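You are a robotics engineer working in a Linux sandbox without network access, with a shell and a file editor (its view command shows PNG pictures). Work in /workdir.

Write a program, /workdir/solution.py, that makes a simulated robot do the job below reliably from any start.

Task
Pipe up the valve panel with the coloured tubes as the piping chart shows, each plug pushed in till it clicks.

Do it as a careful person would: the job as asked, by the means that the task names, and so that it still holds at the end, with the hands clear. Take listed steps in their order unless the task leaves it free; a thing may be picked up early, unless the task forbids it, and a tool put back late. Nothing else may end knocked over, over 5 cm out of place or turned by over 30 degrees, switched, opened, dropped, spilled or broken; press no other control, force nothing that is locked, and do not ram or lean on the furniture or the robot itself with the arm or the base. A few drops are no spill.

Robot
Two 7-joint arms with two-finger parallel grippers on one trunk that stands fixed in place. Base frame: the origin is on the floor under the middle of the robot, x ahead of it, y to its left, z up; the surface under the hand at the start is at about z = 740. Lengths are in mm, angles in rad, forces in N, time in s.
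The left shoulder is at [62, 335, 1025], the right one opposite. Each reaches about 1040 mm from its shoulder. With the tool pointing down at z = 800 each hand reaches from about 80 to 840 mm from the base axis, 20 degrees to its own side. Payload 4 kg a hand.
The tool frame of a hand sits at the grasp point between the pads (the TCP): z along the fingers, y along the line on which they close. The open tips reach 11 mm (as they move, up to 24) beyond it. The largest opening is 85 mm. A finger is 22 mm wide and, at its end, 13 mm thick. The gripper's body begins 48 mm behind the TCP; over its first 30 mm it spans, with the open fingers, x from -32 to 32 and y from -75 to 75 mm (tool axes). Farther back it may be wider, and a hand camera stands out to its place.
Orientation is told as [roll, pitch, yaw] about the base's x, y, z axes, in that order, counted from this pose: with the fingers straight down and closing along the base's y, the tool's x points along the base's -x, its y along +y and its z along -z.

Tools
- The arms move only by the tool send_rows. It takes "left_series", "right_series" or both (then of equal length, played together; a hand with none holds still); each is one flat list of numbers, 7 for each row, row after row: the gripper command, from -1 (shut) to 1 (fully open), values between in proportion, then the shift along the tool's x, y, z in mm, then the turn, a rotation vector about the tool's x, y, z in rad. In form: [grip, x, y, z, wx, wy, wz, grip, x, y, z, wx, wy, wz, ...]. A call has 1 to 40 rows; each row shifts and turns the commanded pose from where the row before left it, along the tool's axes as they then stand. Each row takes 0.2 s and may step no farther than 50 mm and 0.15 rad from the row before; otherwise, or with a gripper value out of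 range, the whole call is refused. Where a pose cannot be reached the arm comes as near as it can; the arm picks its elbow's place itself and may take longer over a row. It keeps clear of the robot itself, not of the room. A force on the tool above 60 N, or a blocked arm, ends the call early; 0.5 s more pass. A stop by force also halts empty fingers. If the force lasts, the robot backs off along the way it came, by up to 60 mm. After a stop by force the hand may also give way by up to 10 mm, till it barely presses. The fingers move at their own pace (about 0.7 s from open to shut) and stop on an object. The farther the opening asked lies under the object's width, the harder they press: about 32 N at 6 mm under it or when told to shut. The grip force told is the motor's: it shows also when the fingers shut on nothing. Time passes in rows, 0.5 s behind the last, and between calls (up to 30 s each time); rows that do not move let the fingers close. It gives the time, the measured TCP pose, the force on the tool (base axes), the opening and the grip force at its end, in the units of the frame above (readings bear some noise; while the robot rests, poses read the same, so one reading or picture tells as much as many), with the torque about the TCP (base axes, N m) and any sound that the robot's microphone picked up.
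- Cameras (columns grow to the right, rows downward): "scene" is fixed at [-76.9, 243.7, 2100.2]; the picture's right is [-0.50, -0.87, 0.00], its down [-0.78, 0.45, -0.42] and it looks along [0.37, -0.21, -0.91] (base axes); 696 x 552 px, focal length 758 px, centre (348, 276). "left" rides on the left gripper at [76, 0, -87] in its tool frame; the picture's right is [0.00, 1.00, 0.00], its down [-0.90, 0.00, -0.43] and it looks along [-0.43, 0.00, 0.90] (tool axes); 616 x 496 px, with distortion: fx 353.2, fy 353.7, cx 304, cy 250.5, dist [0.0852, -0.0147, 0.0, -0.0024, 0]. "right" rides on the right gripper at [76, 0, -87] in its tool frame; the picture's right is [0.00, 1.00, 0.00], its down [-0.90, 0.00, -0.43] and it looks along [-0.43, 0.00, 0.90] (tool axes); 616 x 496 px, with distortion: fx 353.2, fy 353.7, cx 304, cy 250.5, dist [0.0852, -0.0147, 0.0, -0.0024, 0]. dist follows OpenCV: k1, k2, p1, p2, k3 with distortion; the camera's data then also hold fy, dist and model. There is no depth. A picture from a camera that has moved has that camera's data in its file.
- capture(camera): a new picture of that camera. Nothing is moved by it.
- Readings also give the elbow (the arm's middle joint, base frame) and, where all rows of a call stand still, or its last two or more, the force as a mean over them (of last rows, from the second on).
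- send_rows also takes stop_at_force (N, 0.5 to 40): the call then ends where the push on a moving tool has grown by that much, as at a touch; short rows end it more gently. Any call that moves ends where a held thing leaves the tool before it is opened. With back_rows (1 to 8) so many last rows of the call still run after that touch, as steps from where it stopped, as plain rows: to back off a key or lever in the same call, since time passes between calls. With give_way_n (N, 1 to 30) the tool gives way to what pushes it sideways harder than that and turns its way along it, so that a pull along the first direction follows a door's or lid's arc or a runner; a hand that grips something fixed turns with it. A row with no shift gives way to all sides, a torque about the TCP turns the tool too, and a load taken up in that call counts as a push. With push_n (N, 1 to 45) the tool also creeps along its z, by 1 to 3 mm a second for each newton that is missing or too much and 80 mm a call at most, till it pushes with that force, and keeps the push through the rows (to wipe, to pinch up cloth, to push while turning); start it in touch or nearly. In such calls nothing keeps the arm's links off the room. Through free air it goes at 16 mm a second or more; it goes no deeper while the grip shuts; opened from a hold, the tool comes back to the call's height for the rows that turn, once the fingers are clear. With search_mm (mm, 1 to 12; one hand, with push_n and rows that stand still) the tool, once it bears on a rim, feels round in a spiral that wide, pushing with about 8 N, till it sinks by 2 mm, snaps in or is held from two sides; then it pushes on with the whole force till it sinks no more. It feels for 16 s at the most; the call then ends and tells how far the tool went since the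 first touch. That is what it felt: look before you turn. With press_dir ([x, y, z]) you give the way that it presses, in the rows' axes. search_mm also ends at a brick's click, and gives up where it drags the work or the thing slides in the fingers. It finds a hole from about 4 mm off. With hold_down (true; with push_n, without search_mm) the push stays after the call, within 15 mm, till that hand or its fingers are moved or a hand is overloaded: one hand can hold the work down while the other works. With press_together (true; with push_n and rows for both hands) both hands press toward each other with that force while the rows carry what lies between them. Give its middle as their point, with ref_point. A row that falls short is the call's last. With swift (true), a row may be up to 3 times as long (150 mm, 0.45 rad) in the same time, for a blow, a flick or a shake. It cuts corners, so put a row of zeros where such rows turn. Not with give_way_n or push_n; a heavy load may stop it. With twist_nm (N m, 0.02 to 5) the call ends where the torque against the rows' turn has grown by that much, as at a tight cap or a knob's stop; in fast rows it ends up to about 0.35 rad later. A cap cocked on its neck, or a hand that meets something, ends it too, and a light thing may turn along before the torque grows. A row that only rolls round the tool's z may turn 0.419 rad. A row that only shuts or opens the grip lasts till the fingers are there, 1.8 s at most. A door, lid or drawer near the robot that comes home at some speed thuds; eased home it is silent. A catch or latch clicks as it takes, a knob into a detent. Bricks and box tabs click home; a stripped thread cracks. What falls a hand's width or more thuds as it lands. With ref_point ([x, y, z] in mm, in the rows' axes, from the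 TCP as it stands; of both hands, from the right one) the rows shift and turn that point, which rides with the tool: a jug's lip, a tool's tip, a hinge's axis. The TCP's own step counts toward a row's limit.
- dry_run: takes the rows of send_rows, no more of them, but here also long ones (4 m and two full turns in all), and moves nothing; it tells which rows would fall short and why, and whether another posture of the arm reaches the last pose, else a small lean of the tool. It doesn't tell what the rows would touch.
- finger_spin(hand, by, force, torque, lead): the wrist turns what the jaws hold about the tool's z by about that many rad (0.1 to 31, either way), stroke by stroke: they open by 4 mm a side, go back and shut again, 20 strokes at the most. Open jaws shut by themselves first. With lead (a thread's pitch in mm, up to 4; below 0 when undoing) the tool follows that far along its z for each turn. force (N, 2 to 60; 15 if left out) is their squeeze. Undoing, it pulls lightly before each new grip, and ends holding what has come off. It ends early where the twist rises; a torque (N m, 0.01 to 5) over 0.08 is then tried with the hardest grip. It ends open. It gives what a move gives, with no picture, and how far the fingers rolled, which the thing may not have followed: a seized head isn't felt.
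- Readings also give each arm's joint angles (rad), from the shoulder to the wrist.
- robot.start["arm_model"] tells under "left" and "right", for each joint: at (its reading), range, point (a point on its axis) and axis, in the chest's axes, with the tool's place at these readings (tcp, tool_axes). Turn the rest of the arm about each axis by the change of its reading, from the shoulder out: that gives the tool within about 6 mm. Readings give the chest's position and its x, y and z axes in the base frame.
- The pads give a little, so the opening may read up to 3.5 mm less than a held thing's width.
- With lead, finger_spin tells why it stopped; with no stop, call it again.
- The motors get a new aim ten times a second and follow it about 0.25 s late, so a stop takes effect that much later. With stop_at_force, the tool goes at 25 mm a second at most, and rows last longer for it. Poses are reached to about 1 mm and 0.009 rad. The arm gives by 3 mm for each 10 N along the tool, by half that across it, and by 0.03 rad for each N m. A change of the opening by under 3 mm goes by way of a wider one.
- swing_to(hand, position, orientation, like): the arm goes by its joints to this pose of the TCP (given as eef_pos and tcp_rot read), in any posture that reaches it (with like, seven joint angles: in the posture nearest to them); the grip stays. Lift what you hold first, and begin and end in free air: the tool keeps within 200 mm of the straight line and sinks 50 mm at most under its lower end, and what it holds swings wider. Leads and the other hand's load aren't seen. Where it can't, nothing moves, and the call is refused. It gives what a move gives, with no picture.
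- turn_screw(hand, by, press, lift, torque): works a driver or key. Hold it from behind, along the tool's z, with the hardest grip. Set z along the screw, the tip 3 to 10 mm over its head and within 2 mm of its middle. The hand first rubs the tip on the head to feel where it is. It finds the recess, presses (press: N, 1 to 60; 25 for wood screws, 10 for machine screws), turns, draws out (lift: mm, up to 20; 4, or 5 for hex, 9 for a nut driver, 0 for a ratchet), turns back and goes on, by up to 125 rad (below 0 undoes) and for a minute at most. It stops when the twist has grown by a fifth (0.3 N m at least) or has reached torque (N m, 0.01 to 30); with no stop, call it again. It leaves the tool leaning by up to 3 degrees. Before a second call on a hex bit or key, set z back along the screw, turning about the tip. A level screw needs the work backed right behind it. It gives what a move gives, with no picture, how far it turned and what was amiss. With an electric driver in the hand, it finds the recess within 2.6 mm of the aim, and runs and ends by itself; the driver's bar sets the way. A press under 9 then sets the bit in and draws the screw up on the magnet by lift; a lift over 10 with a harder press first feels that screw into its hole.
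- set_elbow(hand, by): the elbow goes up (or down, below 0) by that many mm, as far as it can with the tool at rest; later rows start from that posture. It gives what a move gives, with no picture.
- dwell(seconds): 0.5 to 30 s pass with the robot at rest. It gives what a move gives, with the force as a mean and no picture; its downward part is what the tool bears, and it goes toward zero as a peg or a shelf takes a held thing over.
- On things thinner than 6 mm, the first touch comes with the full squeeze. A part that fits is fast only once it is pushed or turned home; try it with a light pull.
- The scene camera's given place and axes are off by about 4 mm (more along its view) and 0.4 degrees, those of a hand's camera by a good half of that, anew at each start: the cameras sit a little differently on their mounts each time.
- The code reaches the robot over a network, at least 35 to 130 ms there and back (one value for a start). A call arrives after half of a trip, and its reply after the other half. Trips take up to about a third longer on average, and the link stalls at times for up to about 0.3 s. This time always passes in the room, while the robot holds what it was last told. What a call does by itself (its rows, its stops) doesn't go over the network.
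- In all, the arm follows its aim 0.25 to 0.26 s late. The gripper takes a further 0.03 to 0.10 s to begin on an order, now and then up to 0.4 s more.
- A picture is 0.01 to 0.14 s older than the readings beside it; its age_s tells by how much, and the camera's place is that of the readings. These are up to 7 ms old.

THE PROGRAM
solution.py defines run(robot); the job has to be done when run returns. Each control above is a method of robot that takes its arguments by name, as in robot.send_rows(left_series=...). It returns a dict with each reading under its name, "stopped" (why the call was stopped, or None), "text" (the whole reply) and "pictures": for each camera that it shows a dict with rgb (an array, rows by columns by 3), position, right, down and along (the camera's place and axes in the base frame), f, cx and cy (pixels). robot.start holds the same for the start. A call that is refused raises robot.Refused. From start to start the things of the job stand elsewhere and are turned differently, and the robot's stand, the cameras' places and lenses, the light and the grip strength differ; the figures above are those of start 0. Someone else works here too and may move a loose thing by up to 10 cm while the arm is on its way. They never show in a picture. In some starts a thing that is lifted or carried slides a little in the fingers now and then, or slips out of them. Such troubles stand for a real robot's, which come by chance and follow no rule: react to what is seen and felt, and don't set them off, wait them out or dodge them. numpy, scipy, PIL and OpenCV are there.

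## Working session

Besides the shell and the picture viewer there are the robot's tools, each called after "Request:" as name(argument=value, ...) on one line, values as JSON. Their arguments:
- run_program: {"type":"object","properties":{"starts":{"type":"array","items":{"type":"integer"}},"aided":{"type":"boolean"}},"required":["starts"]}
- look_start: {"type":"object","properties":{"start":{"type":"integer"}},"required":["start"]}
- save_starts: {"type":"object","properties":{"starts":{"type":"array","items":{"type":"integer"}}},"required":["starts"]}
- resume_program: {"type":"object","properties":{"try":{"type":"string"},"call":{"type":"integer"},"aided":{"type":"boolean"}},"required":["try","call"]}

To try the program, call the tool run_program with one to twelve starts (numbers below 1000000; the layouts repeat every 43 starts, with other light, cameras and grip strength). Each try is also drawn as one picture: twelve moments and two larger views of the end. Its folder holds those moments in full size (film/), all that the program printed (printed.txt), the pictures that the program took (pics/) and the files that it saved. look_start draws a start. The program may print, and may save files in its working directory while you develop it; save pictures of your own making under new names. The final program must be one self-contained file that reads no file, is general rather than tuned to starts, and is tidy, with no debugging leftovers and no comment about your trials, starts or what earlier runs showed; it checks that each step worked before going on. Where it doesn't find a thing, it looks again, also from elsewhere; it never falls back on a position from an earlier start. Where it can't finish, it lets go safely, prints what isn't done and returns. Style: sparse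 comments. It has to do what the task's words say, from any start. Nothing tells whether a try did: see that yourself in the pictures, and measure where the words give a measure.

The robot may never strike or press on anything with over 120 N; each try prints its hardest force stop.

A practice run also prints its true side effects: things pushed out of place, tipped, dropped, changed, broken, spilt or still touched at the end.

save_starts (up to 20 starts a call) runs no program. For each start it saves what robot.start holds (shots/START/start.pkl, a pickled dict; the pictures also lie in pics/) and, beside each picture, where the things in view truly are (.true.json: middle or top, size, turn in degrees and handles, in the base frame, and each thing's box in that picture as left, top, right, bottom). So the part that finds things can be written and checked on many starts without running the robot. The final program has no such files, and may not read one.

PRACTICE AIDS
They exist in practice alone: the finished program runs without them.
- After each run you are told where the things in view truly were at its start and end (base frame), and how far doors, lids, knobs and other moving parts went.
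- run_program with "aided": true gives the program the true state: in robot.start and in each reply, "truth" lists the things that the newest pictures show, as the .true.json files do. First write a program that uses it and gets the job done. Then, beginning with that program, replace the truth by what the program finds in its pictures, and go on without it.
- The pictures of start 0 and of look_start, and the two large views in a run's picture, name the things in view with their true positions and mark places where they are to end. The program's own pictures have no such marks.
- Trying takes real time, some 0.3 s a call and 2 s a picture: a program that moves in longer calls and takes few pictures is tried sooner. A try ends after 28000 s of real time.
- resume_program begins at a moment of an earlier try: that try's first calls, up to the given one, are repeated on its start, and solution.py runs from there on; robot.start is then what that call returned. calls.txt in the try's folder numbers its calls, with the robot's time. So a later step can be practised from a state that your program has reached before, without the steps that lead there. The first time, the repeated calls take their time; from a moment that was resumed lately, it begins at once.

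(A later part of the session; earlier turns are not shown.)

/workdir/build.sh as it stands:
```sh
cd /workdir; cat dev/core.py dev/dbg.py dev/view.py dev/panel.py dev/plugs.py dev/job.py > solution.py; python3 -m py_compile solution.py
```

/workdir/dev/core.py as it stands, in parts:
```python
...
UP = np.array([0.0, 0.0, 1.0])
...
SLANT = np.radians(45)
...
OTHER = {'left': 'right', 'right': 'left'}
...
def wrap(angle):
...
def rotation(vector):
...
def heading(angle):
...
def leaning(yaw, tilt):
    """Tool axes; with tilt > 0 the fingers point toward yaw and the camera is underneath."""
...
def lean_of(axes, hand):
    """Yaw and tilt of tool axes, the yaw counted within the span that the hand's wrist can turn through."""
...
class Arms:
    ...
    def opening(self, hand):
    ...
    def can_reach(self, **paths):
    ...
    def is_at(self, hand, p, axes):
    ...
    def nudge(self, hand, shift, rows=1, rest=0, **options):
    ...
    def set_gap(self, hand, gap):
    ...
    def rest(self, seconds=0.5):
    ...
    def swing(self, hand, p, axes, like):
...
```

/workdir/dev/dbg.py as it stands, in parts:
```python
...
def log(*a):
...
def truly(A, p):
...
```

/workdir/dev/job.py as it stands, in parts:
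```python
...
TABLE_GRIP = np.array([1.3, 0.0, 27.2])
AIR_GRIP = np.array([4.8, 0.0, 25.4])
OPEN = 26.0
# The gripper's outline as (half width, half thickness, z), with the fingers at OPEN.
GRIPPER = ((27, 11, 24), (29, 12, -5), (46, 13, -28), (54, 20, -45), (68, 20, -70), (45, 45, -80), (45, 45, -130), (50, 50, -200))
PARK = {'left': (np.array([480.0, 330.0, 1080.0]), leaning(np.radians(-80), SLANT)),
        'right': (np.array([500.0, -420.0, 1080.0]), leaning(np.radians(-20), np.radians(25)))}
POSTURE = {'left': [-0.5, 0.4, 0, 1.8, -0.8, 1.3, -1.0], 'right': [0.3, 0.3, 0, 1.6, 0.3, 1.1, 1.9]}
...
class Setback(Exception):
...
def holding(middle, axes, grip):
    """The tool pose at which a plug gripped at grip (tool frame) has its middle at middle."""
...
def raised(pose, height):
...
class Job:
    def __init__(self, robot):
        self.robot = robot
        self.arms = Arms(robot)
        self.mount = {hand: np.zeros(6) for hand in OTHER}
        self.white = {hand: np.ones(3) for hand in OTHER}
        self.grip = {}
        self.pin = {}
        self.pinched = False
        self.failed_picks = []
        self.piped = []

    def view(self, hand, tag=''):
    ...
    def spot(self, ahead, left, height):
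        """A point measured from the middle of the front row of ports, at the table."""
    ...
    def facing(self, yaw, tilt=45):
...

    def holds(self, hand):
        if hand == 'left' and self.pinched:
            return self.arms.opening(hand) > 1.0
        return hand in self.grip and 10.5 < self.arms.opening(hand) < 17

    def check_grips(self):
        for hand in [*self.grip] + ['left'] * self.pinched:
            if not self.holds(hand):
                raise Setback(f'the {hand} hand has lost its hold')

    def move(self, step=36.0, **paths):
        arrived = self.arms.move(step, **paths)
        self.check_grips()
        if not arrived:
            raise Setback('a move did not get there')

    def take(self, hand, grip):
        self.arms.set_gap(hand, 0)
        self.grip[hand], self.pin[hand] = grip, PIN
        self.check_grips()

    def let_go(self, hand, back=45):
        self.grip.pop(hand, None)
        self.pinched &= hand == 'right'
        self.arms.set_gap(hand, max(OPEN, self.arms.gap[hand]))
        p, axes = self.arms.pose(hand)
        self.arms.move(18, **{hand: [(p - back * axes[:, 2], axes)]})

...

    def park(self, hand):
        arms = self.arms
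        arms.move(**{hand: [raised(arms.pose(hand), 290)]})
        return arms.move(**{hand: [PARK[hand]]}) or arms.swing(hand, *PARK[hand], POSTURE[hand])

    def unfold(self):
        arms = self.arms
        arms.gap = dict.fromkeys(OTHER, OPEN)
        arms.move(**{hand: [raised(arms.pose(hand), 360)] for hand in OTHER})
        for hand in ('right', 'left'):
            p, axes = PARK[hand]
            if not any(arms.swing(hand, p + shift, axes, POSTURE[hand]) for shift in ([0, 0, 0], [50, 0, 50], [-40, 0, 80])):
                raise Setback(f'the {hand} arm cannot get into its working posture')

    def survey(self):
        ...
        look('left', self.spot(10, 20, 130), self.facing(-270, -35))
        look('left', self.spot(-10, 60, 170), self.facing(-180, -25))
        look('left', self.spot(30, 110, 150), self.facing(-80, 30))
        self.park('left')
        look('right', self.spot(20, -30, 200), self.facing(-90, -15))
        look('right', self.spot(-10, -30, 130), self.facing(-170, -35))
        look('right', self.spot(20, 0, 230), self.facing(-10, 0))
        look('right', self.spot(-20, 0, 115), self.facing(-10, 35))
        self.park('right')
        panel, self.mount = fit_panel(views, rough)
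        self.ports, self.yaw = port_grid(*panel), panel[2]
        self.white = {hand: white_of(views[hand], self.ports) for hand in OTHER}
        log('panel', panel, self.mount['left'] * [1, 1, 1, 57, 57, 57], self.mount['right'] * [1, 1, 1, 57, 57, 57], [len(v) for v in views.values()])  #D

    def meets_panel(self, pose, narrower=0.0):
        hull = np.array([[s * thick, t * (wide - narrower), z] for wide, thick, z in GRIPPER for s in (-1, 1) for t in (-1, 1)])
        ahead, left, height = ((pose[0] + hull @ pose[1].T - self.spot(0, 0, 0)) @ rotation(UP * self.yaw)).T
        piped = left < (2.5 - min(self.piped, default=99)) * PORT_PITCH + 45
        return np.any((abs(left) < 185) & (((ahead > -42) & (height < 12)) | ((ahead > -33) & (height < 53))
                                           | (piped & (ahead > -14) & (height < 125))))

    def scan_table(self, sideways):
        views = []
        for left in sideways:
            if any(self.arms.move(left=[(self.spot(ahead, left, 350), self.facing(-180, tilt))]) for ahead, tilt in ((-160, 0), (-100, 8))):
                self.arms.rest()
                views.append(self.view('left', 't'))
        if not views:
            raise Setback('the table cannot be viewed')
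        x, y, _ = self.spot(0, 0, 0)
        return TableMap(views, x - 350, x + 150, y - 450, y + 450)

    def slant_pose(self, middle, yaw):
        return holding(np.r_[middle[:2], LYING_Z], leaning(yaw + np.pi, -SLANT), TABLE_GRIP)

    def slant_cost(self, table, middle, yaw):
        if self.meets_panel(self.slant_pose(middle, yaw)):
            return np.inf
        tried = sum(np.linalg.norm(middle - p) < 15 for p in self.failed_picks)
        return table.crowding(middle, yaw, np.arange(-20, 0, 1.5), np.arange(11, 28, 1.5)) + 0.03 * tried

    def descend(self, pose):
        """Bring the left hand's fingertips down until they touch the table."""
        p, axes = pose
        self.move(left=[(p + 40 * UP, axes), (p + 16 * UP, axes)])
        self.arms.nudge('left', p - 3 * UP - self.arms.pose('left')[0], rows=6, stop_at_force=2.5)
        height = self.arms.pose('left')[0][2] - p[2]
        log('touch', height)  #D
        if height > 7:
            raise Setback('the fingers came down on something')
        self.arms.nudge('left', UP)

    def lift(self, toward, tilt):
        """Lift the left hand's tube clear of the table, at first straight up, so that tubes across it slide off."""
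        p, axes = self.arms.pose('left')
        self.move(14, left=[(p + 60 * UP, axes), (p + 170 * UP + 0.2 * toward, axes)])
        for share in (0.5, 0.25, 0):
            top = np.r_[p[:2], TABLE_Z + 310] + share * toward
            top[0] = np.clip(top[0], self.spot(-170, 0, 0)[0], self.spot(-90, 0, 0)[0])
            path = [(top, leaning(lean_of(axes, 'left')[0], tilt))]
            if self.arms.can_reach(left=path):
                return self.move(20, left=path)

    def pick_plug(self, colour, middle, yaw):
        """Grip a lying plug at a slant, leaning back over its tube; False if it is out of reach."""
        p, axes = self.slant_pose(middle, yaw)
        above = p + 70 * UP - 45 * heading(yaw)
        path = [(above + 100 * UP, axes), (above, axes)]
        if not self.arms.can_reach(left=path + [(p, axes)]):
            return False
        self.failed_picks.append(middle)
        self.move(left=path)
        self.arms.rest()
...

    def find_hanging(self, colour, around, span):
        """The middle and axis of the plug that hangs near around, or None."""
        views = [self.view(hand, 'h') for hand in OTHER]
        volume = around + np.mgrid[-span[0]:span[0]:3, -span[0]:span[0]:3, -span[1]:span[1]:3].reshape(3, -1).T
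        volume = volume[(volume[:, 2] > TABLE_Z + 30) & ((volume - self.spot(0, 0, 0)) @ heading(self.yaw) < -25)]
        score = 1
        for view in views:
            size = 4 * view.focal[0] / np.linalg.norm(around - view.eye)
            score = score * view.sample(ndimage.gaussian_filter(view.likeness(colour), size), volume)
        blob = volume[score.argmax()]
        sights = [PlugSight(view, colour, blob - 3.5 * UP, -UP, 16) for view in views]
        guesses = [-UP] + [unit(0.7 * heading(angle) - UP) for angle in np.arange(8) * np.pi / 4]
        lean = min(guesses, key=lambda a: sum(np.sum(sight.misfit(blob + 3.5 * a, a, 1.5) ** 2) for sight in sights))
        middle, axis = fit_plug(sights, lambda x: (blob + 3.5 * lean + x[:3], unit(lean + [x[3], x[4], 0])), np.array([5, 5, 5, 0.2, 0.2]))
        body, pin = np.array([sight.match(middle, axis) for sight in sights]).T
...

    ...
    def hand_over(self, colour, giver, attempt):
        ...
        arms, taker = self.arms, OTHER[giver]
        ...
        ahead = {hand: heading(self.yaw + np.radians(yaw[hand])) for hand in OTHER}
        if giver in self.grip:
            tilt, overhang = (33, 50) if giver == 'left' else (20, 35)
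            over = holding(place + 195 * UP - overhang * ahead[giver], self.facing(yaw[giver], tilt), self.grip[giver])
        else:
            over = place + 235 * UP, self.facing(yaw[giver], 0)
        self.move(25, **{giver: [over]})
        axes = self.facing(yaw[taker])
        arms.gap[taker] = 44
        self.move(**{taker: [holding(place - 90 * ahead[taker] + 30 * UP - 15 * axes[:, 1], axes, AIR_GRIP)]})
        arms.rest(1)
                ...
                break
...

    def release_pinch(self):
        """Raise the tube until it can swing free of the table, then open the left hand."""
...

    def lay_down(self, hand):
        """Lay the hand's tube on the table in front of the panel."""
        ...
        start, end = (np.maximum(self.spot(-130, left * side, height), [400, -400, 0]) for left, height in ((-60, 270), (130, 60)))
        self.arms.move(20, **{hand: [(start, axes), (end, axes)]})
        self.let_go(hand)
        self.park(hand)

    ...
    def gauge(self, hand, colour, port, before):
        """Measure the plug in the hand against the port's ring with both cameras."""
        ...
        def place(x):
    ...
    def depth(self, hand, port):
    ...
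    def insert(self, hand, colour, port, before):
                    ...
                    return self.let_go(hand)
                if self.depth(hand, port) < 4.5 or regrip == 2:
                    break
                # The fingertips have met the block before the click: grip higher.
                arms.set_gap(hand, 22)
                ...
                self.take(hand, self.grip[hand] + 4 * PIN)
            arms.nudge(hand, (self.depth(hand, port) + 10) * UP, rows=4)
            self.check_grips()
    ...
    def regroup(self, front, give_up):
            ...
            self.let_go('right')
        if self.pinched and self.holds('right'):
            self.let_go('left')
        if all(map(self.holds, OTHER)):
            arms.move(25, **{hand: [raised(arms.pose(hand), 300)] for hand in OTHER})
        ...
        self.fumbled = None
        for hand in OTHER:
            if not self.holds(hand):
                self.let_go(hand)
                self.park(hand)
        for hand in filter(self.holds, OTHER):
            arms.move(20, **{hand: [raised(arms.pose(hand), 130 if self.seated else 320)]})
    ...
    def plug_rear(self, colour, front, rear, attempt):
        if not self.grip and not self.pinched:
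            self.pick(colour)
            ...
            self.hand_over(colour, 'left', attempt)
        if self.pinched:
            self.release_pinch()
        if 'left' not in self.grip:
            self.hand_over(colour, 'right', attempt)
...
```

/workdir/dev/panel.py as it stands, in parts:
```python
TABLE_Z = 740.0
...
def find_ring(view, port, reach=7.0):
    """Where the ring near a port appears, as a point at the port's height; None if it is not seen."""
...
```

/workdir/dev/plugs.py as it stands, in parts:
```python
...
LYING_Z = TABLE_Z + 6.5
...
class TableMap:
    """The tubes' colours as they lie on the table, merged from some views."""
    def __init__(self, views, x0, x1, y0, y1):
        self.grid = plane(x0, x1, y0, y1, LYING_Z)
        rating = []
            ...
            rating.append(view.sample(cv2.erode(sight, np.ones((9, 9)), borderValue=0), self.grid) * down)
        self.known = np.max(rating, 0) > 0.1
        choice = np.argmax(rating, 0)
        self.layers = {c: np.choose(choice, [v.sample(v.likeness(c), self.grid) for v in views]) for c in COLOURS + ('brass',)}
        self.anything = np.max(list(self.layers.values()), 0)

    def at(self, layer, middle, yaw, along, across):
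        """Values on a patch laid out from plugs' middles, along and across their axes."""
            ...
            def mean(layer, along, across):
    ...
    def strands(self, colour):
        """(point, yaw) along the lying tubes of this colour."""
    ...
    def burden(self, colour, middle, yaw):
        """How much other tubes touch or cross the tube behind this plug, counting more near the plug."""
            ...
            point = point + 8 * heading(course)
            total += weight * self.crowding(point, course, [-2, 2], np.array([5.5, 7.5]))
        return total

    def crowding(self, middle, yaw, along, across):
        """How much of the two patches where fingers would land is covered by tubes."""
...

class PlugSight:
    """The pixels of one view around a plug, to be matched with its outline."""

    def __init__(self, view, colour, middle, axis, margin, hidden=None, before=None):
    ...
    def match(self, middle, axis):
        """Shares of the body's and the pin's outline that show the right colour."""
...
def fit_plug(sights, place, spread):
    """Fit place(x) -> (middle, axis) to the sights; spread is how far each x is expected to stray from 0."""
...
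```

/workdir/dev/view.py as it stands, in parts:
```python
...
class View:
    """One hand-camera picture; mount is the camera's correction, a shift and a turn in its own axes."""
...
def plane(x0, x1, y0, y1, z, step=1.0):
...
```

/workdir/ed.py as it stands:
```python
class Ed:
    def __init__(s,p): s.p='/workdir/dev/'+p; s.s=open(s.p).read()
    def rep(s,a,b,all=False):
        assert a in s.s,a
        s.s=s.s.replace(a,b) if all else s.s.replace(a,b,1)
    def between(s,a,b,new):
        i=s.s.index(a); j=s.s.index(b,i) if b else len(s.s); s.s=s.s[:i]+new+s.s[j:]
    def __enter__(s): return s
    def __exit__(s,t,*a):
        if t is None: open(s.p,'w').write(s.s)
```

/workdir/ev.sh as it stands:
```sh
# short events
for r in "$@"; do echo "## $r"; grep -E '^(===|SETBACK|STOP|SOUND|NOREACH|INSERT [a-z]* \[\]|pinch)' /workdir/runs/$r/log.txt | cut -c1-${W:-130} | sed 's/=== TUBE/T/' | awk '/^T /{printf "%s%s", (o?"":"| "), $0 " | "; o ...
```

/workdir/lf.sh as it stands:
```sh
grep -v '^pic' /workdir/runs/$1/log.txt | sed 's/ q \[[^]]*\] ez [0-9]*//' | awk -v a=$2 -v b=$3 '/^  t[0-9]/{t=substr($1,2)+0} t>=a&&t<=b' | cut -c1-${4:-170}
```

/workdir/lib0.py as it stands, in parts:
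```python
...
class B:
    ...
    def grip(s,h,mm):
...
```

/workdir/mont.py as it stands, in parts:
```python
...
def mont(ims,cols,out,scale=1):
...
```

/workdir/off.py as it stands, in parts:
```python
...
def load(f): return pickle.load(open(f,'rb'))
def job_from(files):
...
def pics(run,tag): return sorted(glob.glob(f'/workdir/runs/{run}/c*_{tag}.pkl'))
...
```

View /workdir/v/a.png

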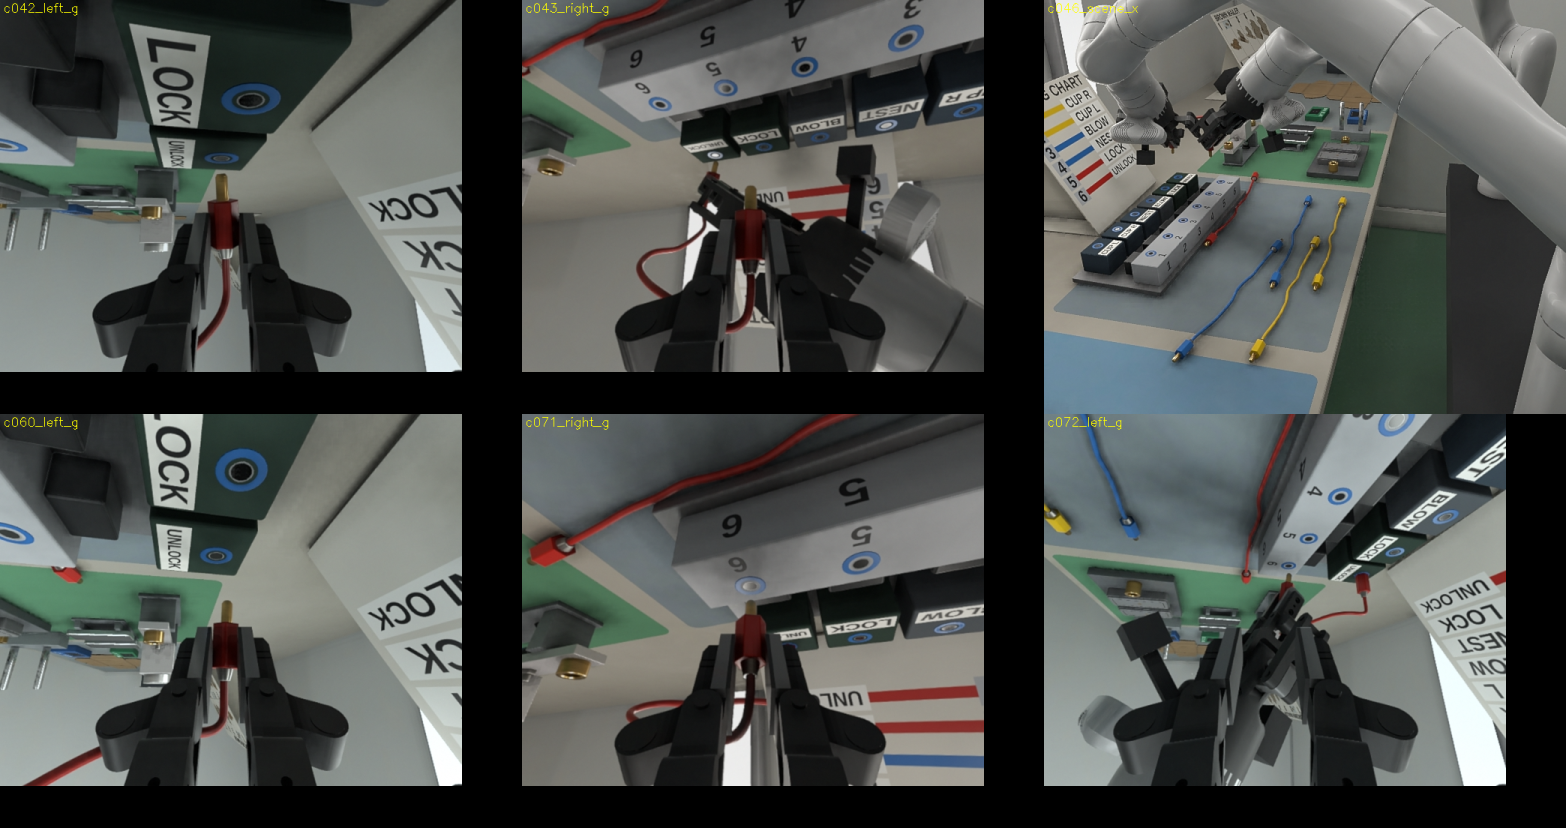

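```bash
cd /workdir && sh lf.sh 018_start11 283 312 150 | grep -v tip | cut -c1-120; grep -h '^gauge' runs/018_start{1,8,13,2}/log.txt | sed 's/.*turn [-0-9]* //; s/\]\] .*/]]/' | tr -d ' ' | tr '\n' ' ' | cut -c1-2500
```

```text
  t283.4 l [701.7, -130.7, 807.7] [-81, 54] F [-0.28, 0.63, 12.92] o 13.2
  t284.8 l [701.7, -130.6, 807.7] [-81, 54] F [-1.9, 1.86, 16.57] o 13.2
  t286.3 l [701.7, -130.6, 807.6] [-81, 54] F [-0.19, 0.94, 17.83] o 13.2
  t287.7 l [701.7, -130.5, 807.6] [-81, 54] F [0.31, 0.06, 19.19] o 13.2
INSERT left []
  t289.0 l [701.6, -130.7, 807.8] [-80, 54] F [6.0, -5.15, 6.54] o 13.2
  t290.4 l [695.7, -125.5, 813.0] [-80, 52] F [6.4, -5.8, -12.5] o 13.2
  t292.4 l [707.2, -139.1, 871.8] [-81, 46] F [0.0, 0.7, -0.5] o 13.2
SETBACK t292 a move did not get there [13.2, 14.0]
  t295.6 l [706.1, -138.5, 1039.3] [-81, 46] F [0.7, -0.2, 0.9] o 13.2
  t295.6 r [578.2, -60.2, 1039.1] [-21, 45] F [0.5, 0.5, 0.3] o 14.0
  t296.6 r [578.0, -59.8, 1039.3] [-21, 45] F [0.05, 0.09, 0.02] o 26.8
  t299.1 r [530.3, -41.9, 1090.4] [-21, 45] F [-0.4, 0.0, 0.3] o 26.8
  t299.9 r [530.6, -42.1, 1089.9] [-21, 45] F [0.29, 0.04, -0.02] o 26.8
  t302.1 r [502.5, -30.3, 1121.1] [-21, 45] F [0.5, 0.0, 0.2] o 26.8
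  t303.1 r [502.7, -30.6, 1120.8] [-21, 45] F [-0.12, -0.1, -0.12] o 26.8
  t306.9 r [499.4, -419.9, 1079.8] [-20, 25] F [-0.5, -0.2, 0.4] o 26.8
  t308.8 l [707.1, -139.3, 1060.2] [-81, 46] F [-1.0, 0.2, -0.1] o 13.2
[[0.2,-3.9,1],[2.1,-0.1,5]] [[1.0,-1.9,1],[2.1,-0.1,5]] [[2.2,1.7,1],[0.2,-2.2,1]] [[0.4,1.2,1],[0.2,-2.2,1]] [[1.2,-1.2,1],[-2.5,2.0,1]] [[-0.1,1.2,1],[0.8,-0.4,1]] [[-0.2,0.9,1],[0.7,1.0,1]] [[0.5,-0.1,1],[0.7,1.0,1]] [[0.6,1.2,1],[2.0,-3.6,1]] [[-0.7,0.9,1],[-0.6,1.1,1]] [[0.3,1.2,1],[-0.5,1.0,1]] [[1.8,0.7,1],[0.7,-2.1,1]] [[-0.2,1.0,1],[0.3,-0.2,1]] [[0.2,0.8,1],[0.4,-0.3,1]] [[-0.2,0.7,1],[-0.8,-0.6,1]] [[2.8,0.9,1],[-0.7,-0.6,1]] [[0.6,-0.0,1],[0.4,0.4,5]] [[-0.5,0.6,1],[0.5,-1.7,1]] [[0.3,-0.1,1],[-3.0,1.3,1]] [[0.9,1.3,1],[-3.1,1.2,1]] [[-2.6,1.2,1],[-0.8,3.1,1]] [[-2.7,0.9,1],[-0.8,3.1,1]] [[0.4,2.8,1],[0.2,0.3,1]] [[-0.2,2.4,1],[0.0,0.3,1]] [[1.4,1.5,1]] [[-0.5,0.6,1],[-0.9,-1.0,1]] [[-0.8,-1.0,1],[1.0,1.5,1]] [[0.6,1.0,1],[-3.1,0.6,1]] [[0.0,-0.4,1],[0.0,4.2,1]] [[0.8,-0.1,1],[0.7,-0.4,7]] [[-1.8,0.4,1],[-0.2,-0.0,1]] [[-0.0,0.6,1],[-1.5,0.3,5]] [[0.6,0.3,1],[-1.5,0.3,5]] [[-3.9,0.4,1],[1.4,-0.0,1]] [[2.5,-1.3,7],[1.5,-0.1,1]] [[0.8,-0.4,7],[1.5,-0.1,1]] [[-0.8,-2.4,1],[-1.9,0.3,5]] [[-1.8,0.2,1],[0.3,-3.4,1]] [[-0.4,0.5,1],[0.3,-3.4,1]] [[-0.1,0.3,1],[0.1,0.1,1]] [[0.5,-0.2,1],[-0.8,-1.6,1]] [[-0.4,0.3,1],[1.7,-1.0,1]] [[2.0,-0.5,1],[-0.7,-1.0,1]] [[-0.8,0.1,1],[-0.7,-1.0,1]] [[-0.1,-0.3,1],[1.3,-0.8,1]] [[-2.1,0.6,1],[0.2,-0.7,1]] [[1.8,0.6,1],[-1.6,0.2,5]] [[1.1,-1.4,1],[-1.7,0.2,5]] [[-2.0,0.7,1],[3.0,-2.0,1]] [[2.0,-2.1,1],[-2.1,0.6,1]] [[1.4,-1.4,1],[-2.0,0.5,1]] [[-2.3,-0.2,1],[1.2,-2.0,1]] [[1.4,-1.1,1],[-2.3,1.5,1]] [[-3.4,-0.8,1],[1.8,-1.3,1]] 
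```

```bash
cd /workdir && cat > moved.py <<'E'
import pickle,glob,sys,numpy as np
# tubes that moved between consecutive pictures while far from the left hand's work
for run in sys.argv[1:]:
    prev=None; out=[]
    for f in sorted(glob.glob(f'runs/{run}/c*.pkl')):
        if f[-5] not in 'stpn': continue
        r=pickle.load(open(f,'rb')); T=[t for t in r.get('truth',[]) if 'tube' in t['name']]
        cur=[(t['name'],np.array(t['centre'])) for t in T]
        if prev:
            for n,c in cur:
                same=[np.linalg.norm(c-q) for m,q in prev if m==n]
                if len(same)==2 and min(same)>25 and c[2]<760: out.append((f.split('/')[-1][:-4],n[:3],int(min(same))))
        if len(cur)==6: prev=cur
    print(run,out)
E
python3 moved.py 017_start{1,2,7,8,11,13} 018_start{1,2,8,11,13}; python3 - <<'E'
import json,glob
s=set()
for f in glob.glob('/workdir/shots/*/pics/*.true.json')+glob.glob('/workdir/start0/pics/*.true.json'):
    d=json.load(open(f))
    for t in (d if isinstance(d,list) else d['things']): s.add(t['name'])
print(s)
E
```

```text
017_start1 []
017_start2 [('c031_left_t', 'blu', 50)]
017_start7 [('c105_left_t', 'yel', 27), ('c105_left_t', 'blu', 59)]
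017_start8 []
017_start11 []
017_start13 []
018_start1 []
018_start2 [('c132_left_t', 'blu', 142)]
018_start8 [('c113_left_t', 'yel', 114)]
018_start11 []
018_start13 [('c080_left_t', 'yel', 119)]
{'blue tube', 'yellow tube', 'red plug', 'blue plug', 'red tube', 'yellow plug'}
```

```bash
cd /workdir && python3 - <<'E'
import pickle,glob,collections,numpy as np
c=collections.Counter()
for f in glob.glob('runs/018_start11/c*.pkl')+glob.glob('runs/018_start1/c*_g.pkl'):
    r=pickle.load(open(f,'rb'))
    for t in r.get('truth',[]): c[t['name']]+=1
print(c)
for n in ('c040_left_g','c043_right_g','c060_left_g','c072_left_g'):
    r=pickle.load(open(f'runs/018_start11/{n}.pkl','rb'))
    print(n,[(t['name'],t['centre'],t.get('yaw')) for t in r['truth'] if 'tube' not in t['name'] and 'plug' not in t['name']][:6])
E
```

```text
Counter({'yellow plug': 568, 'blue plug': 568, 'yellow tube': 284, 'blue tube': 284, 'red tube': 284, 'red plug': 284})
c040_left_g []
c043_right_g []
c060_left_g []
c072_left_g []
```

```bash
cd /workdir && cat > t7.py <<'E'
from off import *
for f in pics('018_start11','h')[::2]+pics('018_start11','b')+pics('018_start11','d'):
    r=load(f); h=list(r['pictures'])[0]; v=View(r['pictures'][h],r['mount'],r['white'])
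    d=[ring-p for p in r['ports'].reshape(12,3) for ring in [find_ring(v,p,12)] if ring is not None]
    print(os.path.basename(f)[:-4],len(d),np.median(d,0)[:2].round(1) if d else '',end='; ')
E
python3 t7.py
```

```text
c014_left_h 12 [ 0.9 -0.2]; c016_left_h 12 [0.9 0.3]; c018_left_h 12 [0.9 0.3]; c020_left_h 12 [0.9 0.3]; c022_left_h 12 [0.8 0.3]; c024_left_h 12 [0.9 0.3]; c026_left_h 12 [0.9 0.3]; c029_left_h 8 [-1.5  3. ]; c031_left_h 8 [-1.5  2.7]; c033_left_h 7 [-1.5  2.9]; c035_left_h 8 [ 0.6 -0.4]; c037_left_h 8 [ 0.6 -0.4]; c047_left_h 10 [-3.8 -0.9]; c049_left_h 9 [-3.7 -1.1]; c051_left_h 9 [-3.7 -1.1]; c053_left_h 9 [-3.7 -1.1]; c055_left_h 9 [-3.7 -1. ]; c057_left_h 9 [-3.7 -1. ]; c039_right_b 7 [-1.1  0.5]; c059_right_b 7 [-2.3 -0.2]; c066_left_b 6 [-2.8 -1.1]; c073_right_d 6 [-1.4 -0.5]; 
```

```bash
cd /workdir && grep -h '^  t.* l .*, 33\] ' runs/018_start{1,2,8,13}/log.txt | sed 's/F \[[^]]*\] o [0-9.]*//' | awk '{k=$(NF-8) $(NF-7) $(NF-4) $(NF-3)} k!=p{print; p=k}' | cut -c1-110 | awk 'NR%2==0' | head -14; echo; for r in 1 8; do grep -B2 '^INSERT left' runs/018_start$r/log.txt | grep '^  t' | sed 's/F \[[^]]*\] o [0-9.]*//' | cut -c1-110; done
```

```text
  t237.5 l [421.0, 113.0, 1063.1] [-77, 33]  q [0.2, 0.1, 0.0, 1.9, -0.6, 1.0, -1.7] ez 1445
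  t479.7 l [420.2, 113.2, 1062.3] [-77, 33]  q [-0.5, 0.1, -0.7, 1.9, -0.5, 1.0, -1.7] ez 1444
  t721.3 l [421.7, 110.9, 1064.3] [-76, 33]  q [0.3, 0.1, 0.2, 1.9, -0.6, 1.0, -1.7] ez 1445
  t418.9 l [481.1, 111.4, 1063.5] [-80, 33]  q [0.3, 0.2, 0.2, 1.7, -0.7, 1.1, -1.6] ez 1434
  t395.0 l [395.8, 126.1, 1062.5] [-77, 33]  q [0.2, 0.0, 0.1, 2.0, -0.6, 1.0, -1.6] ez 1445
  t634.5 l [394.0, 126.0, 1064.6] [-77, 33]  q [-0.6, 0.1, -0.8, 1.9, -0.6, 1.0, -1.7] ez 1445
  t122.0 l [401.5, 112.1, 1063.0] [-82, 33]  q [0.4, 0.1, 0.2, 1.9, -0.6, 1.1, -1.6] ez 1444
  t363.8 l [400.5, 113.3, 1065.9] [-82, 33]  q [-0.3, 0.1, -0.5, 1.9, -0.6, 1.1, -1.7] ez 1444

  t163.3 l [644.7, -159.1, 811.7] [-77, 46]  q [0.3, 1.1, -0.4, 1.2, -0.8, 0.5, -1.5] ez 1223
  t280.1 l [642.5, -103.2, 814.0] [-77, 45]  q [0.3, 1.0, -0.2, 1.4, -1.1, 0.6, -1.3] ez 1253
  t401.8 l [639.2, -46.3, 811.4] [-77, 46]  q [0.0, 1.0, -0.5, 1.5, -0.8, 0.4, -1.3] ez 1245
  t524.6 l [634.9, 9.1, 814.1] [-77, 46]  q [-0.2, 1.1, -0.7, 1.5, -0.5, 0.4, -1.5] ez 1236
  t645.3 l [632.3, 67.5, 811.5] [-77, 50]  q [-0.4, 1.1, -0.8, 1.6, -0.3, 0.4, -1.5] ez 1204
  t767.8 l [629.1, 120.7, 814.6] [-77, 46]  q [0.0, 0.9, 0.1, 1.6, -1.2, 0.9, -0.8] ez 1286
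  t155.2 l [590.5, -105.0, 814.8] [-77, 46]  q [0.2, 1.0, -0.4, 1.6, -1.1, 0.4, -1.2] ez 1264
  t318.5 l [588.1, -54.9, 812.0] [-77, 46]  q [0.2, 0.9, -0.2, 1.6, -1.3, 0.5, -1.0] ez 1282
  t436.5 l [584.0, 6.2, 814.3] [-77, 46]  q [0.1, 0.9, -0.2, 1.7, -1.3, 0.6, -0.8] ez 1296
  t555.2 l [581.6, 61.7, 810.6] [-77, 46]  q [-0.3, 1.0, -0.6, 1.8, -0.8, 0.4, -1.1] ez 1267
  t676.0 l [578.9, 116.9, 813.5] [-77, 45]  q [-0.5, 1.0, -0.7, 1.8, -0.5, 0.4, -1.3] ez 1252
  t853.3 l [579.6, 172.4, 826.9] [-77, 46]  q [0.1, 0.8, 0.3, 1.8, -1.3, 1.1, -0.7] ez 1306
  t871.8 l [575.1, 173.1, 813.3] [-77, 45]  q [0.1, 0.9, 0.3, 1.8, -1.3, 1.1, -0.6] ez 1300
```

```bash
cd /workdir && cp -r dev dev_018 && python3 - <<'E'
from ed import Ed
with Ed('job.py') as e:
    e.rep("OPEN = 26.0","OPEN = 24.0")
    e.rep("GRIPPER = ((27, 11, 24), (29, 12, -5), (46, 13, -28), (54, 20, -45), (68, 20, -70), (45, 45, -80), (45, 45, -130), (50, 50, -200))",
          "GRIPPER = ((26, 11, 24), (28, 12, -5), (45, 13, -28), (53, 15, -45), (67, 15, -70), (36, 34, -60), (40, 40, -130), (50, 50, -200))")
    e.rep("        self.pinched = False\n","")
    e.between("    def holds(","    def move(",'''    def holds(self, hand):
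        return hand in self.grip and 10.5 < self.arms.opening(hand) < 17

    def check_grips(self):
        for hand in self.grip:
            if not self.holds(hand):
                raise Setback(f'the {hand} hand has no plug')

''')
    e.rep("        self.pinched &= hand == 'right'\n","")
    e.rep("    def take(",'''    def travel(self, hand, goal, ways=(), step=36.0):
        """Go to goal by the first way that is in reach, else by the joints; either way the wrist ends unflipped."""
        arms = self.arms
        for way in [*ways, []]:
            if arms.can_reach(**{hand: way + [goal]}):
                arms.move(step, **{hand: way + [goal]})
                break
        if not arms.is_at(hand, *goal) or arms.state[hand + '_joint angles'][5] < 0:
            log('SWING t%.0f' % arms.state['clock'], hand, arms.state[hand + '_joint angles'])  #D
            arms.move(step, **{hand: [raised(arms.pose(hand), 320)]})
            arms.swing(hand, *goal, POSTURE[hand])
        self.check_grips()
        return arms.is_at(hand, *goal)

    def take(''')
    e.between("    def park(","    def unfold",'''    def park(self, hand):
        return self.travel(hand, PARK[hand], [[raised(self.arms.pose(hand), 290)]])

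''')
    e.rep("(height < 53)","(height < 49)")
    e.rep("""            if any(self.arms.move(left=[(self.spot(ahead, left, 350), self.facing(-180, tilt))]) for ahead, tilt in ((-160, 0), (-100, 8))):
""","""            if self.travel('left', (self.spot(-160, left, 350), self.facing(-180, 0)), [[raised(self.arms.pose('left'), 250)]]):
""")
    e.between("    def slant_pose","    def find_hanging",'''    def slant_pose(self, middle, yaw):
        return holding(np.r_[middle[:2], LYING_Z], leaning(yaw + np.pi, -SLANT), TABLE_GRIP)

    def slant_cost(self, table, middle, yaw):
        """How badly the fingers would land beside a lying plug."""
        if self.meets_panel(self.slant_pose(middle, yaw)):
            return np.inf
        across = np.arange(10.5, 26, 1.5)
        return (table.cover('anything', middle, yaw, np.arange(-17, -4, 1.5), across)
                + 2 * table.cover('plugs', middle, yaw, np.arange(-25, 5, 2), across))

    def tried(self, point):
        return sum(np.linalg.norm(point - p) < 15 for p in self.attempted)

    def look_closely(self, pose, point, yaw):
        """Hover short of a pose on the table and map what lies around point; None if the pose is out of reach."""
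        p, axes = pose
        above = p + 70 * UP - 45 * heading(yaw)
        path = [(above + 100 * UP, axes), (above, axes)]
        if not self.arms.can_reach(left=path + [pose]):
            return None
        self.attempted.append(point)
        self.move(left=path)
        self.arms.rest()
        return TableMap([self.view('left', 'p')], point[0] - 70, point[0] + 70, point[1] - 70, point[1] + 70)

    def descend(self, pose):
        """Bring the left hand's fingertips down until they touch the table."""
        p, axes = pose
        self.move(left=[(p + 40 * UP, axes), (p + 14 * UP, axes)])
        self.arms.nudge('left', -18 * UP, rows=6, stop_at_force=2.5)
        height = self.arms.pose('left')[0][2] - p[2]
        log('touch', height)  #D
        if height > 7:
            raise Setback('the fingers came down on something')
        self.arms.nudge('left', UP)

    def pick_plug(self, colour, middle, yaw):
        """Grip a lying plug at a slant, leaning back over its tube; False if it is out of reach."""
        self.arms.gap['left'] = OPEN
        table = self.look_closely(self.slant_pose(middle, yaw), middle, yaw)
        if table is None:
            return False
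        near = [(m, y) for m, y, _ in table.plugs(colour) if np.linalg.norm(m - middle) < 20 and abs(wrap(y - yaw)) < 0.5]
        if not near:
            raise Setback('the plug is no longer where it lay')
        middle, yaw = min(near, key=lambda plug: np.linalg.norm(plug[0] - middle))
        sight = PlugSight(table.views[0], colour, middle, heading(yaw), 5)
        middle, axis = fit_plug([sight], lambda x: (middle + [x[0], x[1], 0], heading(yaw + x[2])), np.array([2, 2, 0.05]))
        yaw = np.arctan2(axis[1], axis[0])
        log('close', middle, np.degrees(yaw), np.array(sight.match(middle, axis)), 'cost', self.slant_cost(table, middle, yaw), truly(self.arms, middle))  #D
        if self.meets_panel(self.slant_pose(middle, yaw), 3):
            raise Setback('the plug lies too near the panel')
        self.descend(self.slant_pose(middle, yaw))
        self.take('left', TABLE_GRIP)
        # Straight up at first, so that any tube lying across this one slides off.
        p, axes = self.arms.pose('left')
        self.move(14, left=[(p + 60 * UP, axes), (p + 170 * UP - 45 * axis, axes)])
        return True

    def pinches(self, table, colour):
        """Places to pinch a lying tube, best first, each as (point, yaw toward the near plug, tool pose)."""
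        plugs = table.plugs(colour)
        options = []
        for point, yaw in table.strands(colour):
            behind = [(np.linalg.norm(m - point), pin) for m, pin, _ in plugs if (m - point) @ heading(pin) > 0.9 * np.linalg.norm(m - point)]
            distance, toward = min(behind, default=(130, np.copysign(np.pi / 2, point[1])))
            yaw += np.pi * (np.cos(yaw - toward) < 0)
            cost = (table.cover('anything', point, yaw, np.arange(-16, 10, 2), np.arange(5, 22, 1.5))
                    + abs(min(distance, 130) - 40) / 1500 + 0.03 * self.tried(point))
            for tilt, roll in ((0.5, 0), (0.25, 0), (0.25, 0.2), (0.1, 0.35)):
                axes = rotation(heading(yaw) * -roll * np.sign(np.sin(yaw - self.yaw))) @ leaning(yaw + np.pi, -tilt)
                pose = holding(np.r_[point[:2], TABLE_Z + 0.5 + 7 * roll], axes, [-11, 0, 23.5])
                if not self.meets_panel(pose, 5):
                    options.append((cost + roll / 10, point, yaw, pose))
                    break
        return [option[1:] for option in sorted(options, key=lambda option: option[0])]

    def clear_shift(self, table, point, yaw):
        """The shift that takes the plug ahead of point to a free place."""
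        def cost(shift):
            middle = point + 40 * heading(yaw) + shift
            ahead, left, _ = (middle - self.spot(0, 0, 0)) @ rotation(UP * self.yaw)
            return (min(self.slant_cost(table, middle + 12 * heading(self.yaw), yaw), 1) + min(self.slant_cost(table, middle, yaw), 1)
                    + table.cover('anything', middle, yaw, np.arange(-45, 26, 3), np.arange(0, 30, 2))
                    + np.linalg.norm(shift) / 2000 + (max(0, -230 - ahead) + max(0, abs(left) - 220)) / 200)

        return min((a * heading(yaw) + b * heading(yaw + np.pi / 2) for a in range(-20, 81, 20) for b in range(-120, 121, 10)), key=cost)

    def drag_clear(self, colour, table, point, yaw, pose):
        """Pinch a tube behind a hemmed-in plug and set that end down in the open; False if it is out of reach."""
        arms = self.arms
        arms.gap['left'] = 14
        close = self.look_closely(pose, point, yaw)
        if close is None:
            return False
        near = [option for option in self.pinches(close, colour) if np.linalg.norm(option[0] - point) < 12 and np.cos(option[1] - yaw) > 0.85]
        if not near:
            raise Setback('the tube is no longer where it lay')
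        point, yaw, pose = near[0]
        shift = self.clear_shift(table, point, yaw)
        self.descend(pose)
        arms.set_gap('left', 0)
        log('pinch', point, arms.opening('left'), 'shift', shift)  #D
        p, axes = arms.pose('left')
        arms.move(12, left=[(p + 25 * UP + 0.1 * shift, axes), (p + 25 * UP + shift, axes), (p + 4 * UP + shift, axes)])
        arms.set_gap('left', 14)
        p, axes = arms.pose('left')
        self.move(25, left=[(p + 50 * UP, axes), (p + 170 * UP - 45 * heading(yaw), axes)])
        return True

    def make_room(self, colour, table):
        options = self.pinches(table, colour)
        while options:
            if self.drag_clear(colour, table, *options[0]):
                return True
            options = [option for option in options if np.linalg.norm(option[0] - options[0][0]) > 20]
        return False

    def pick(self, colour):
        """Lift a tube of this colour by one of its plugs with the left hand."""
        sideways = [0]
        for limit in (0.05, 0.12, 0.15, 0.2, 0.4):
            table = self.scan_table(sideways)
            plugs = [(self.slant_cost(table, m, yaw) + 0.03 * self.tried(m), m, yaw) for m, yaw, _ in table.plugs(colour)]
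            plugs.sort(key=lambda plug: plug[0] + 0.03 * table.burden(colour, *plug[1:]) - 0.005 * np.sin(plug[2]))
            log('plugs', *[[round(float(c), 2), round(float(table.burden(colour, m, yaw)), 1), *np.r_[m[:2], np.degrees(yaw)].round().astype(int).tolist()] for c, m, yaw in plugs])  #D
            if any(self.pick_plug(colour, m, yaw) for cost, m, yaw in plugs if cost < limit):
                return
            if len(sideways) > 1 and limit < 0.4:
                self.make_room(colour, table)
            sideways = [130, -130]
        raise Setback(f'no {colour} tube can be picked up')

''')
    e.between("        if giver in self.grip:\n            tilt","        axes = self.facing(yaw[taker])",'''        tilt, overhang = (33, 50) if giver == 'left' else (20, 35)
        over = holding(place + 195 * UP - overhang * ahead[giver], self.facing(yaw[giver], tilt), self.grip[giver])
        p, axes = arms.pose(giver)
        top = raised((self.spot(-150, 0.4 * (p - self.spot(0, 0, 0))[1], 0), axes), 330)[0]
        turn = max(lean_of(axes, giver)[0], -np.pi)
        if not self.travel(giver, over, [[(top, leaning(turn, lean))] for lean in (0, -0.3, 0.3) if p[2] < TABLE_Z + 280], 22):
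            raise Setback('the tube cannot be held out')
''')
    e.between("    def release_pinch","    def lay_down","")
    e.rep("""        self.arms.move(20, **{hand: [(start, axes), (end, axes)]})
        self.let_go(hand)
""","""        if self.travel(hand, (start, axes), step=20):
            self.arms.move(20, **{hand: [(end, axes)]})
        self.let_go(hand)
""")
    e.rep("""        if self.pinched and self.holds('right'):
            self.let_go('left')
""","")
    e.rep("""        if not self.grip and not self.pinched:""","        if not self.grip:")
    e.rep("""        if self.pinched:
            self.release_pinch()
""","")
    e.rep("self.failed_picks","self.attempted",True)
    e.rep("""                if self.depth(hand, port) < 4.5 or regrip == 2:
                    break
""","""                if regrip == 2 or self.depth(hand, port) < 5 or self.gauge(hand, colour, port, before) > 4 or self.depth(hand, port) < 6:
                    break
""")
    e.rep("arms.nudge(hand, (self.depth(hand, port) + 10) * UP, rows=4)","arms.nudge(hand, 25 * UP, rows=5)")
    e.rep("""        self.park('right')
        self.arms.move(left=[raised(self.arms.pose('left'), 290)])
""","""        self.park('right')
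""")
    e.rep("""        for hand in OTHER:
            if not self.holds(hand):
                self.let_go(hand)
                self.park(hand)
""","""        empty = [hand for hand in OTHER if not self.holds(hand)]
        for hand in empty:
            self.let_go(hand)
        for hand in empty:
            self.park(hand)
""")
    e.rep("""            arms.swing(hand, *goal, POSTURE[hand])
        self.check_grips()
""","""            arms.swing(hand, *goal, POSTURE[hand])
""")
    e.rep("""            raise Setback('the tube cannot be held out')
""","""            raise Setback('the tube cannot be held out')
        self.check_grips()
""")
with Ed('plugs.py') as e:
    e.rep("        self.grid = plane(x0, x1, y0, y1, LYING_Z)","        self.views, self.grid = views, plane(x0, x1, y0, y1, LYING_Z)")
    e.rep("        self.known = np.max(rating, 0) > 0.1\n","")
    e.rep("        self.anything = np.max(list(self.layers.values()), 0)","""        self.layers['anything'] = np.max(list(self.layers.values()), 0)
        disc = cv2.getStructuringElement(cv2.MORPH_ELLIPSE, (11, 11))
        self.layers['plugs'] = cv2.morphologyEx(self.layers['anything'], cv2.MORPH_OPEN, disc)""")
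    e.rep("self.crowding(point, course,","self.cover('anything', point, course,")
    e.between("    def crowding(","\n\nclass PlugSight",'''    def cover(self, layer, middle, yaw, along, across):
        """How much of two patches, one on each side of a line, is covered."""
        return self.at(self.layers[layer], middle, np.array(yaw), along, np.r_[-across, across]).mean()
''')
E
sh build.sh; sed -i 's/|pinch)/|pinch|SWING)/' ev.sh
cat > t8.py <<'E'
from off import *
import time
ims=[]
for run,idx,col,piped in (('018_start11',[1,2],'red',[]),('018_start11',[4,5],'red',[5]),('018_start2',[5,6],'blue',[5,4,2]),('018_start2',[2,3],'red',[5]),('018_start8',[2,3],'red',[5]),('018_start2',[8,9],'blue',[5,4,2])):
    fs=pics(run,'t'); J,rs=job_from([fs[idx[0]]]); J.piped=piped
    V=[job_from([fs[i]])[0].view('left') for i in idx]; x,y,_=J.spot(0,0,0); T=TableMap(V,x-350,x+150,y-450,y+450)
    print(run,[(round(float(J.slant_cost(T,m,a)),2),m[:2].round().tolist()) for m,a,_ in T.plugs(col)]); t=time.time()
    P=J.pinches(T,col); pt,yaw,pose=P[0]; t1=time.time(); sh=J.clear_shift(T,pt,yaw); print('  ',len(P),pt.round(),np.degrees(lean_of(pose[1],'left')).round(),sh.round(),round(t1-t,1),round(time.time()-t1,1))
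    im=(np.stack([T.layers['blue'],T.layers['yellow'],np.maximum(T.layers['red'],T.layers['yellow'])],-1)*255).astype(np.uint8)
    q=lambda p:(int(p[1]-y+450),int(p[0]-x+350))
    cv2.arrowedLine(im,q(pt),q(pt+sh),(255,255,255),1); cv2.circle(im,q(pt+sh+40*heading(yaw)),8,(0,255,0),1)
    cv2.line(im,q(J.spot(-36,-175,0)),q(J.spot(-36,175,0)),(200,200,200),1)
    ims.append(im[:360,100:800][::-1,::-1].copy())
mont(ims,2,'/workdir/v/a.png',1)
E
python3 t8.py
```

```text
018_start11 [(inf, [551.0, -159.0]), (inf, [581.0, -280.0]), (inf, [548.0, 127.0]), (inf, [573.0, 7.0])]
   216 [ 578. -240.  746.] [-270.  -29.] [-50.  20.  -0.] 0.5 0.1
018_start11 [(inf, [571.0, 8.0]), (inf, [580.0, -278.0])]
   47 [ 574. -238.  746.] [-262.  -14.] [-52.  13.  -0.] 0.2 0.1
018_start2 [(inf, [535.0, -195.0]), (0.04, [419.0, 69.0])]
   169 [440.  35. 746.] [-53. -29.] [32. 24.  0.] 0.2 0.1
018_start2 [(inf, [525.0, -56.0]), (inf, [580.0, 226.0])]
   73 [532. -17. 746.] [-285.  -14.] [-59. -67.   0.] 0.2 0.1
018_start8 [(inf, [413.0, -62.0]), (inf, [420.0, 226.0])]
   193 [414. -22. 746.] [-270.  -29.] [-20. -60.   0.] 0.2 0.1
018_start2 [(0.0, [480.0, -20.0]), (0.12, [408.0, 107.0])]
   107 [442. 127. 746.] [-330.  -29.] [ 37. -25.   0.] 0.2 0.1
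```

View /workdir/v/a.png

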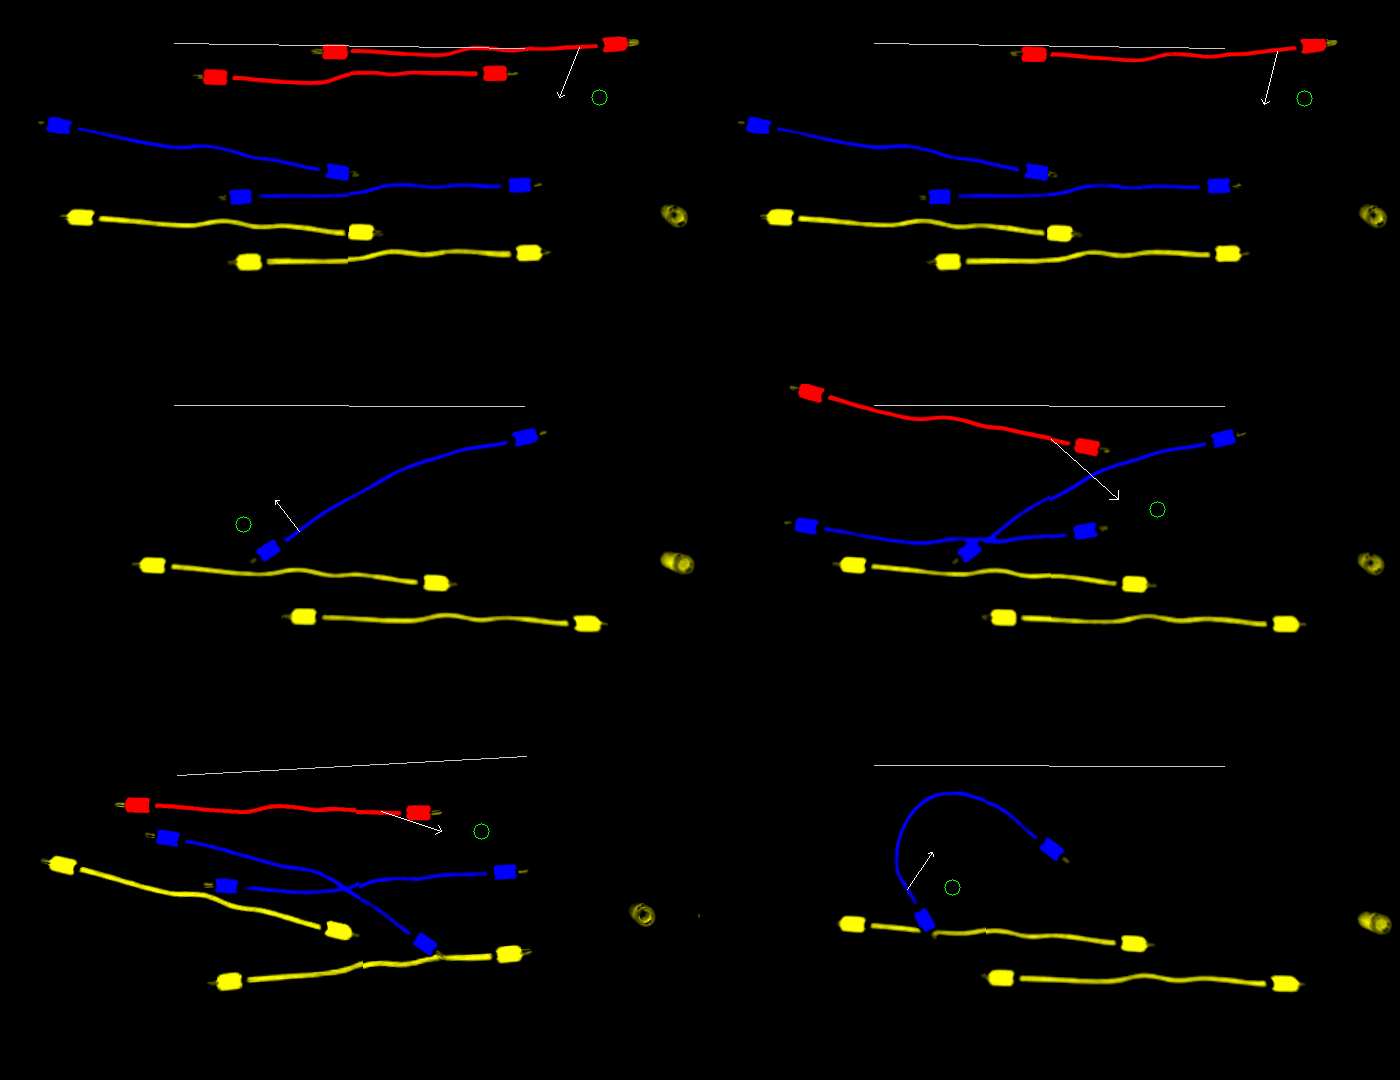

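```bash
cd /workdir && python3 - <<'E'
from ed import Ed
with Ed('job.py') as e:
    e.between("        return np.any((abs(left) < 185)","    def scan_table",'''        plate = (abs(left) < 185) & (ahead > -42) & (height < 12)
        block = (abs(left) < 174) & (ahead > -33) & (height < 49)
        return np.any(plate | block | (piped & (left > -185) & (ahead > -14) & (height < 125)))

''')
E
sh build.sh
```

```text
(no output)
```

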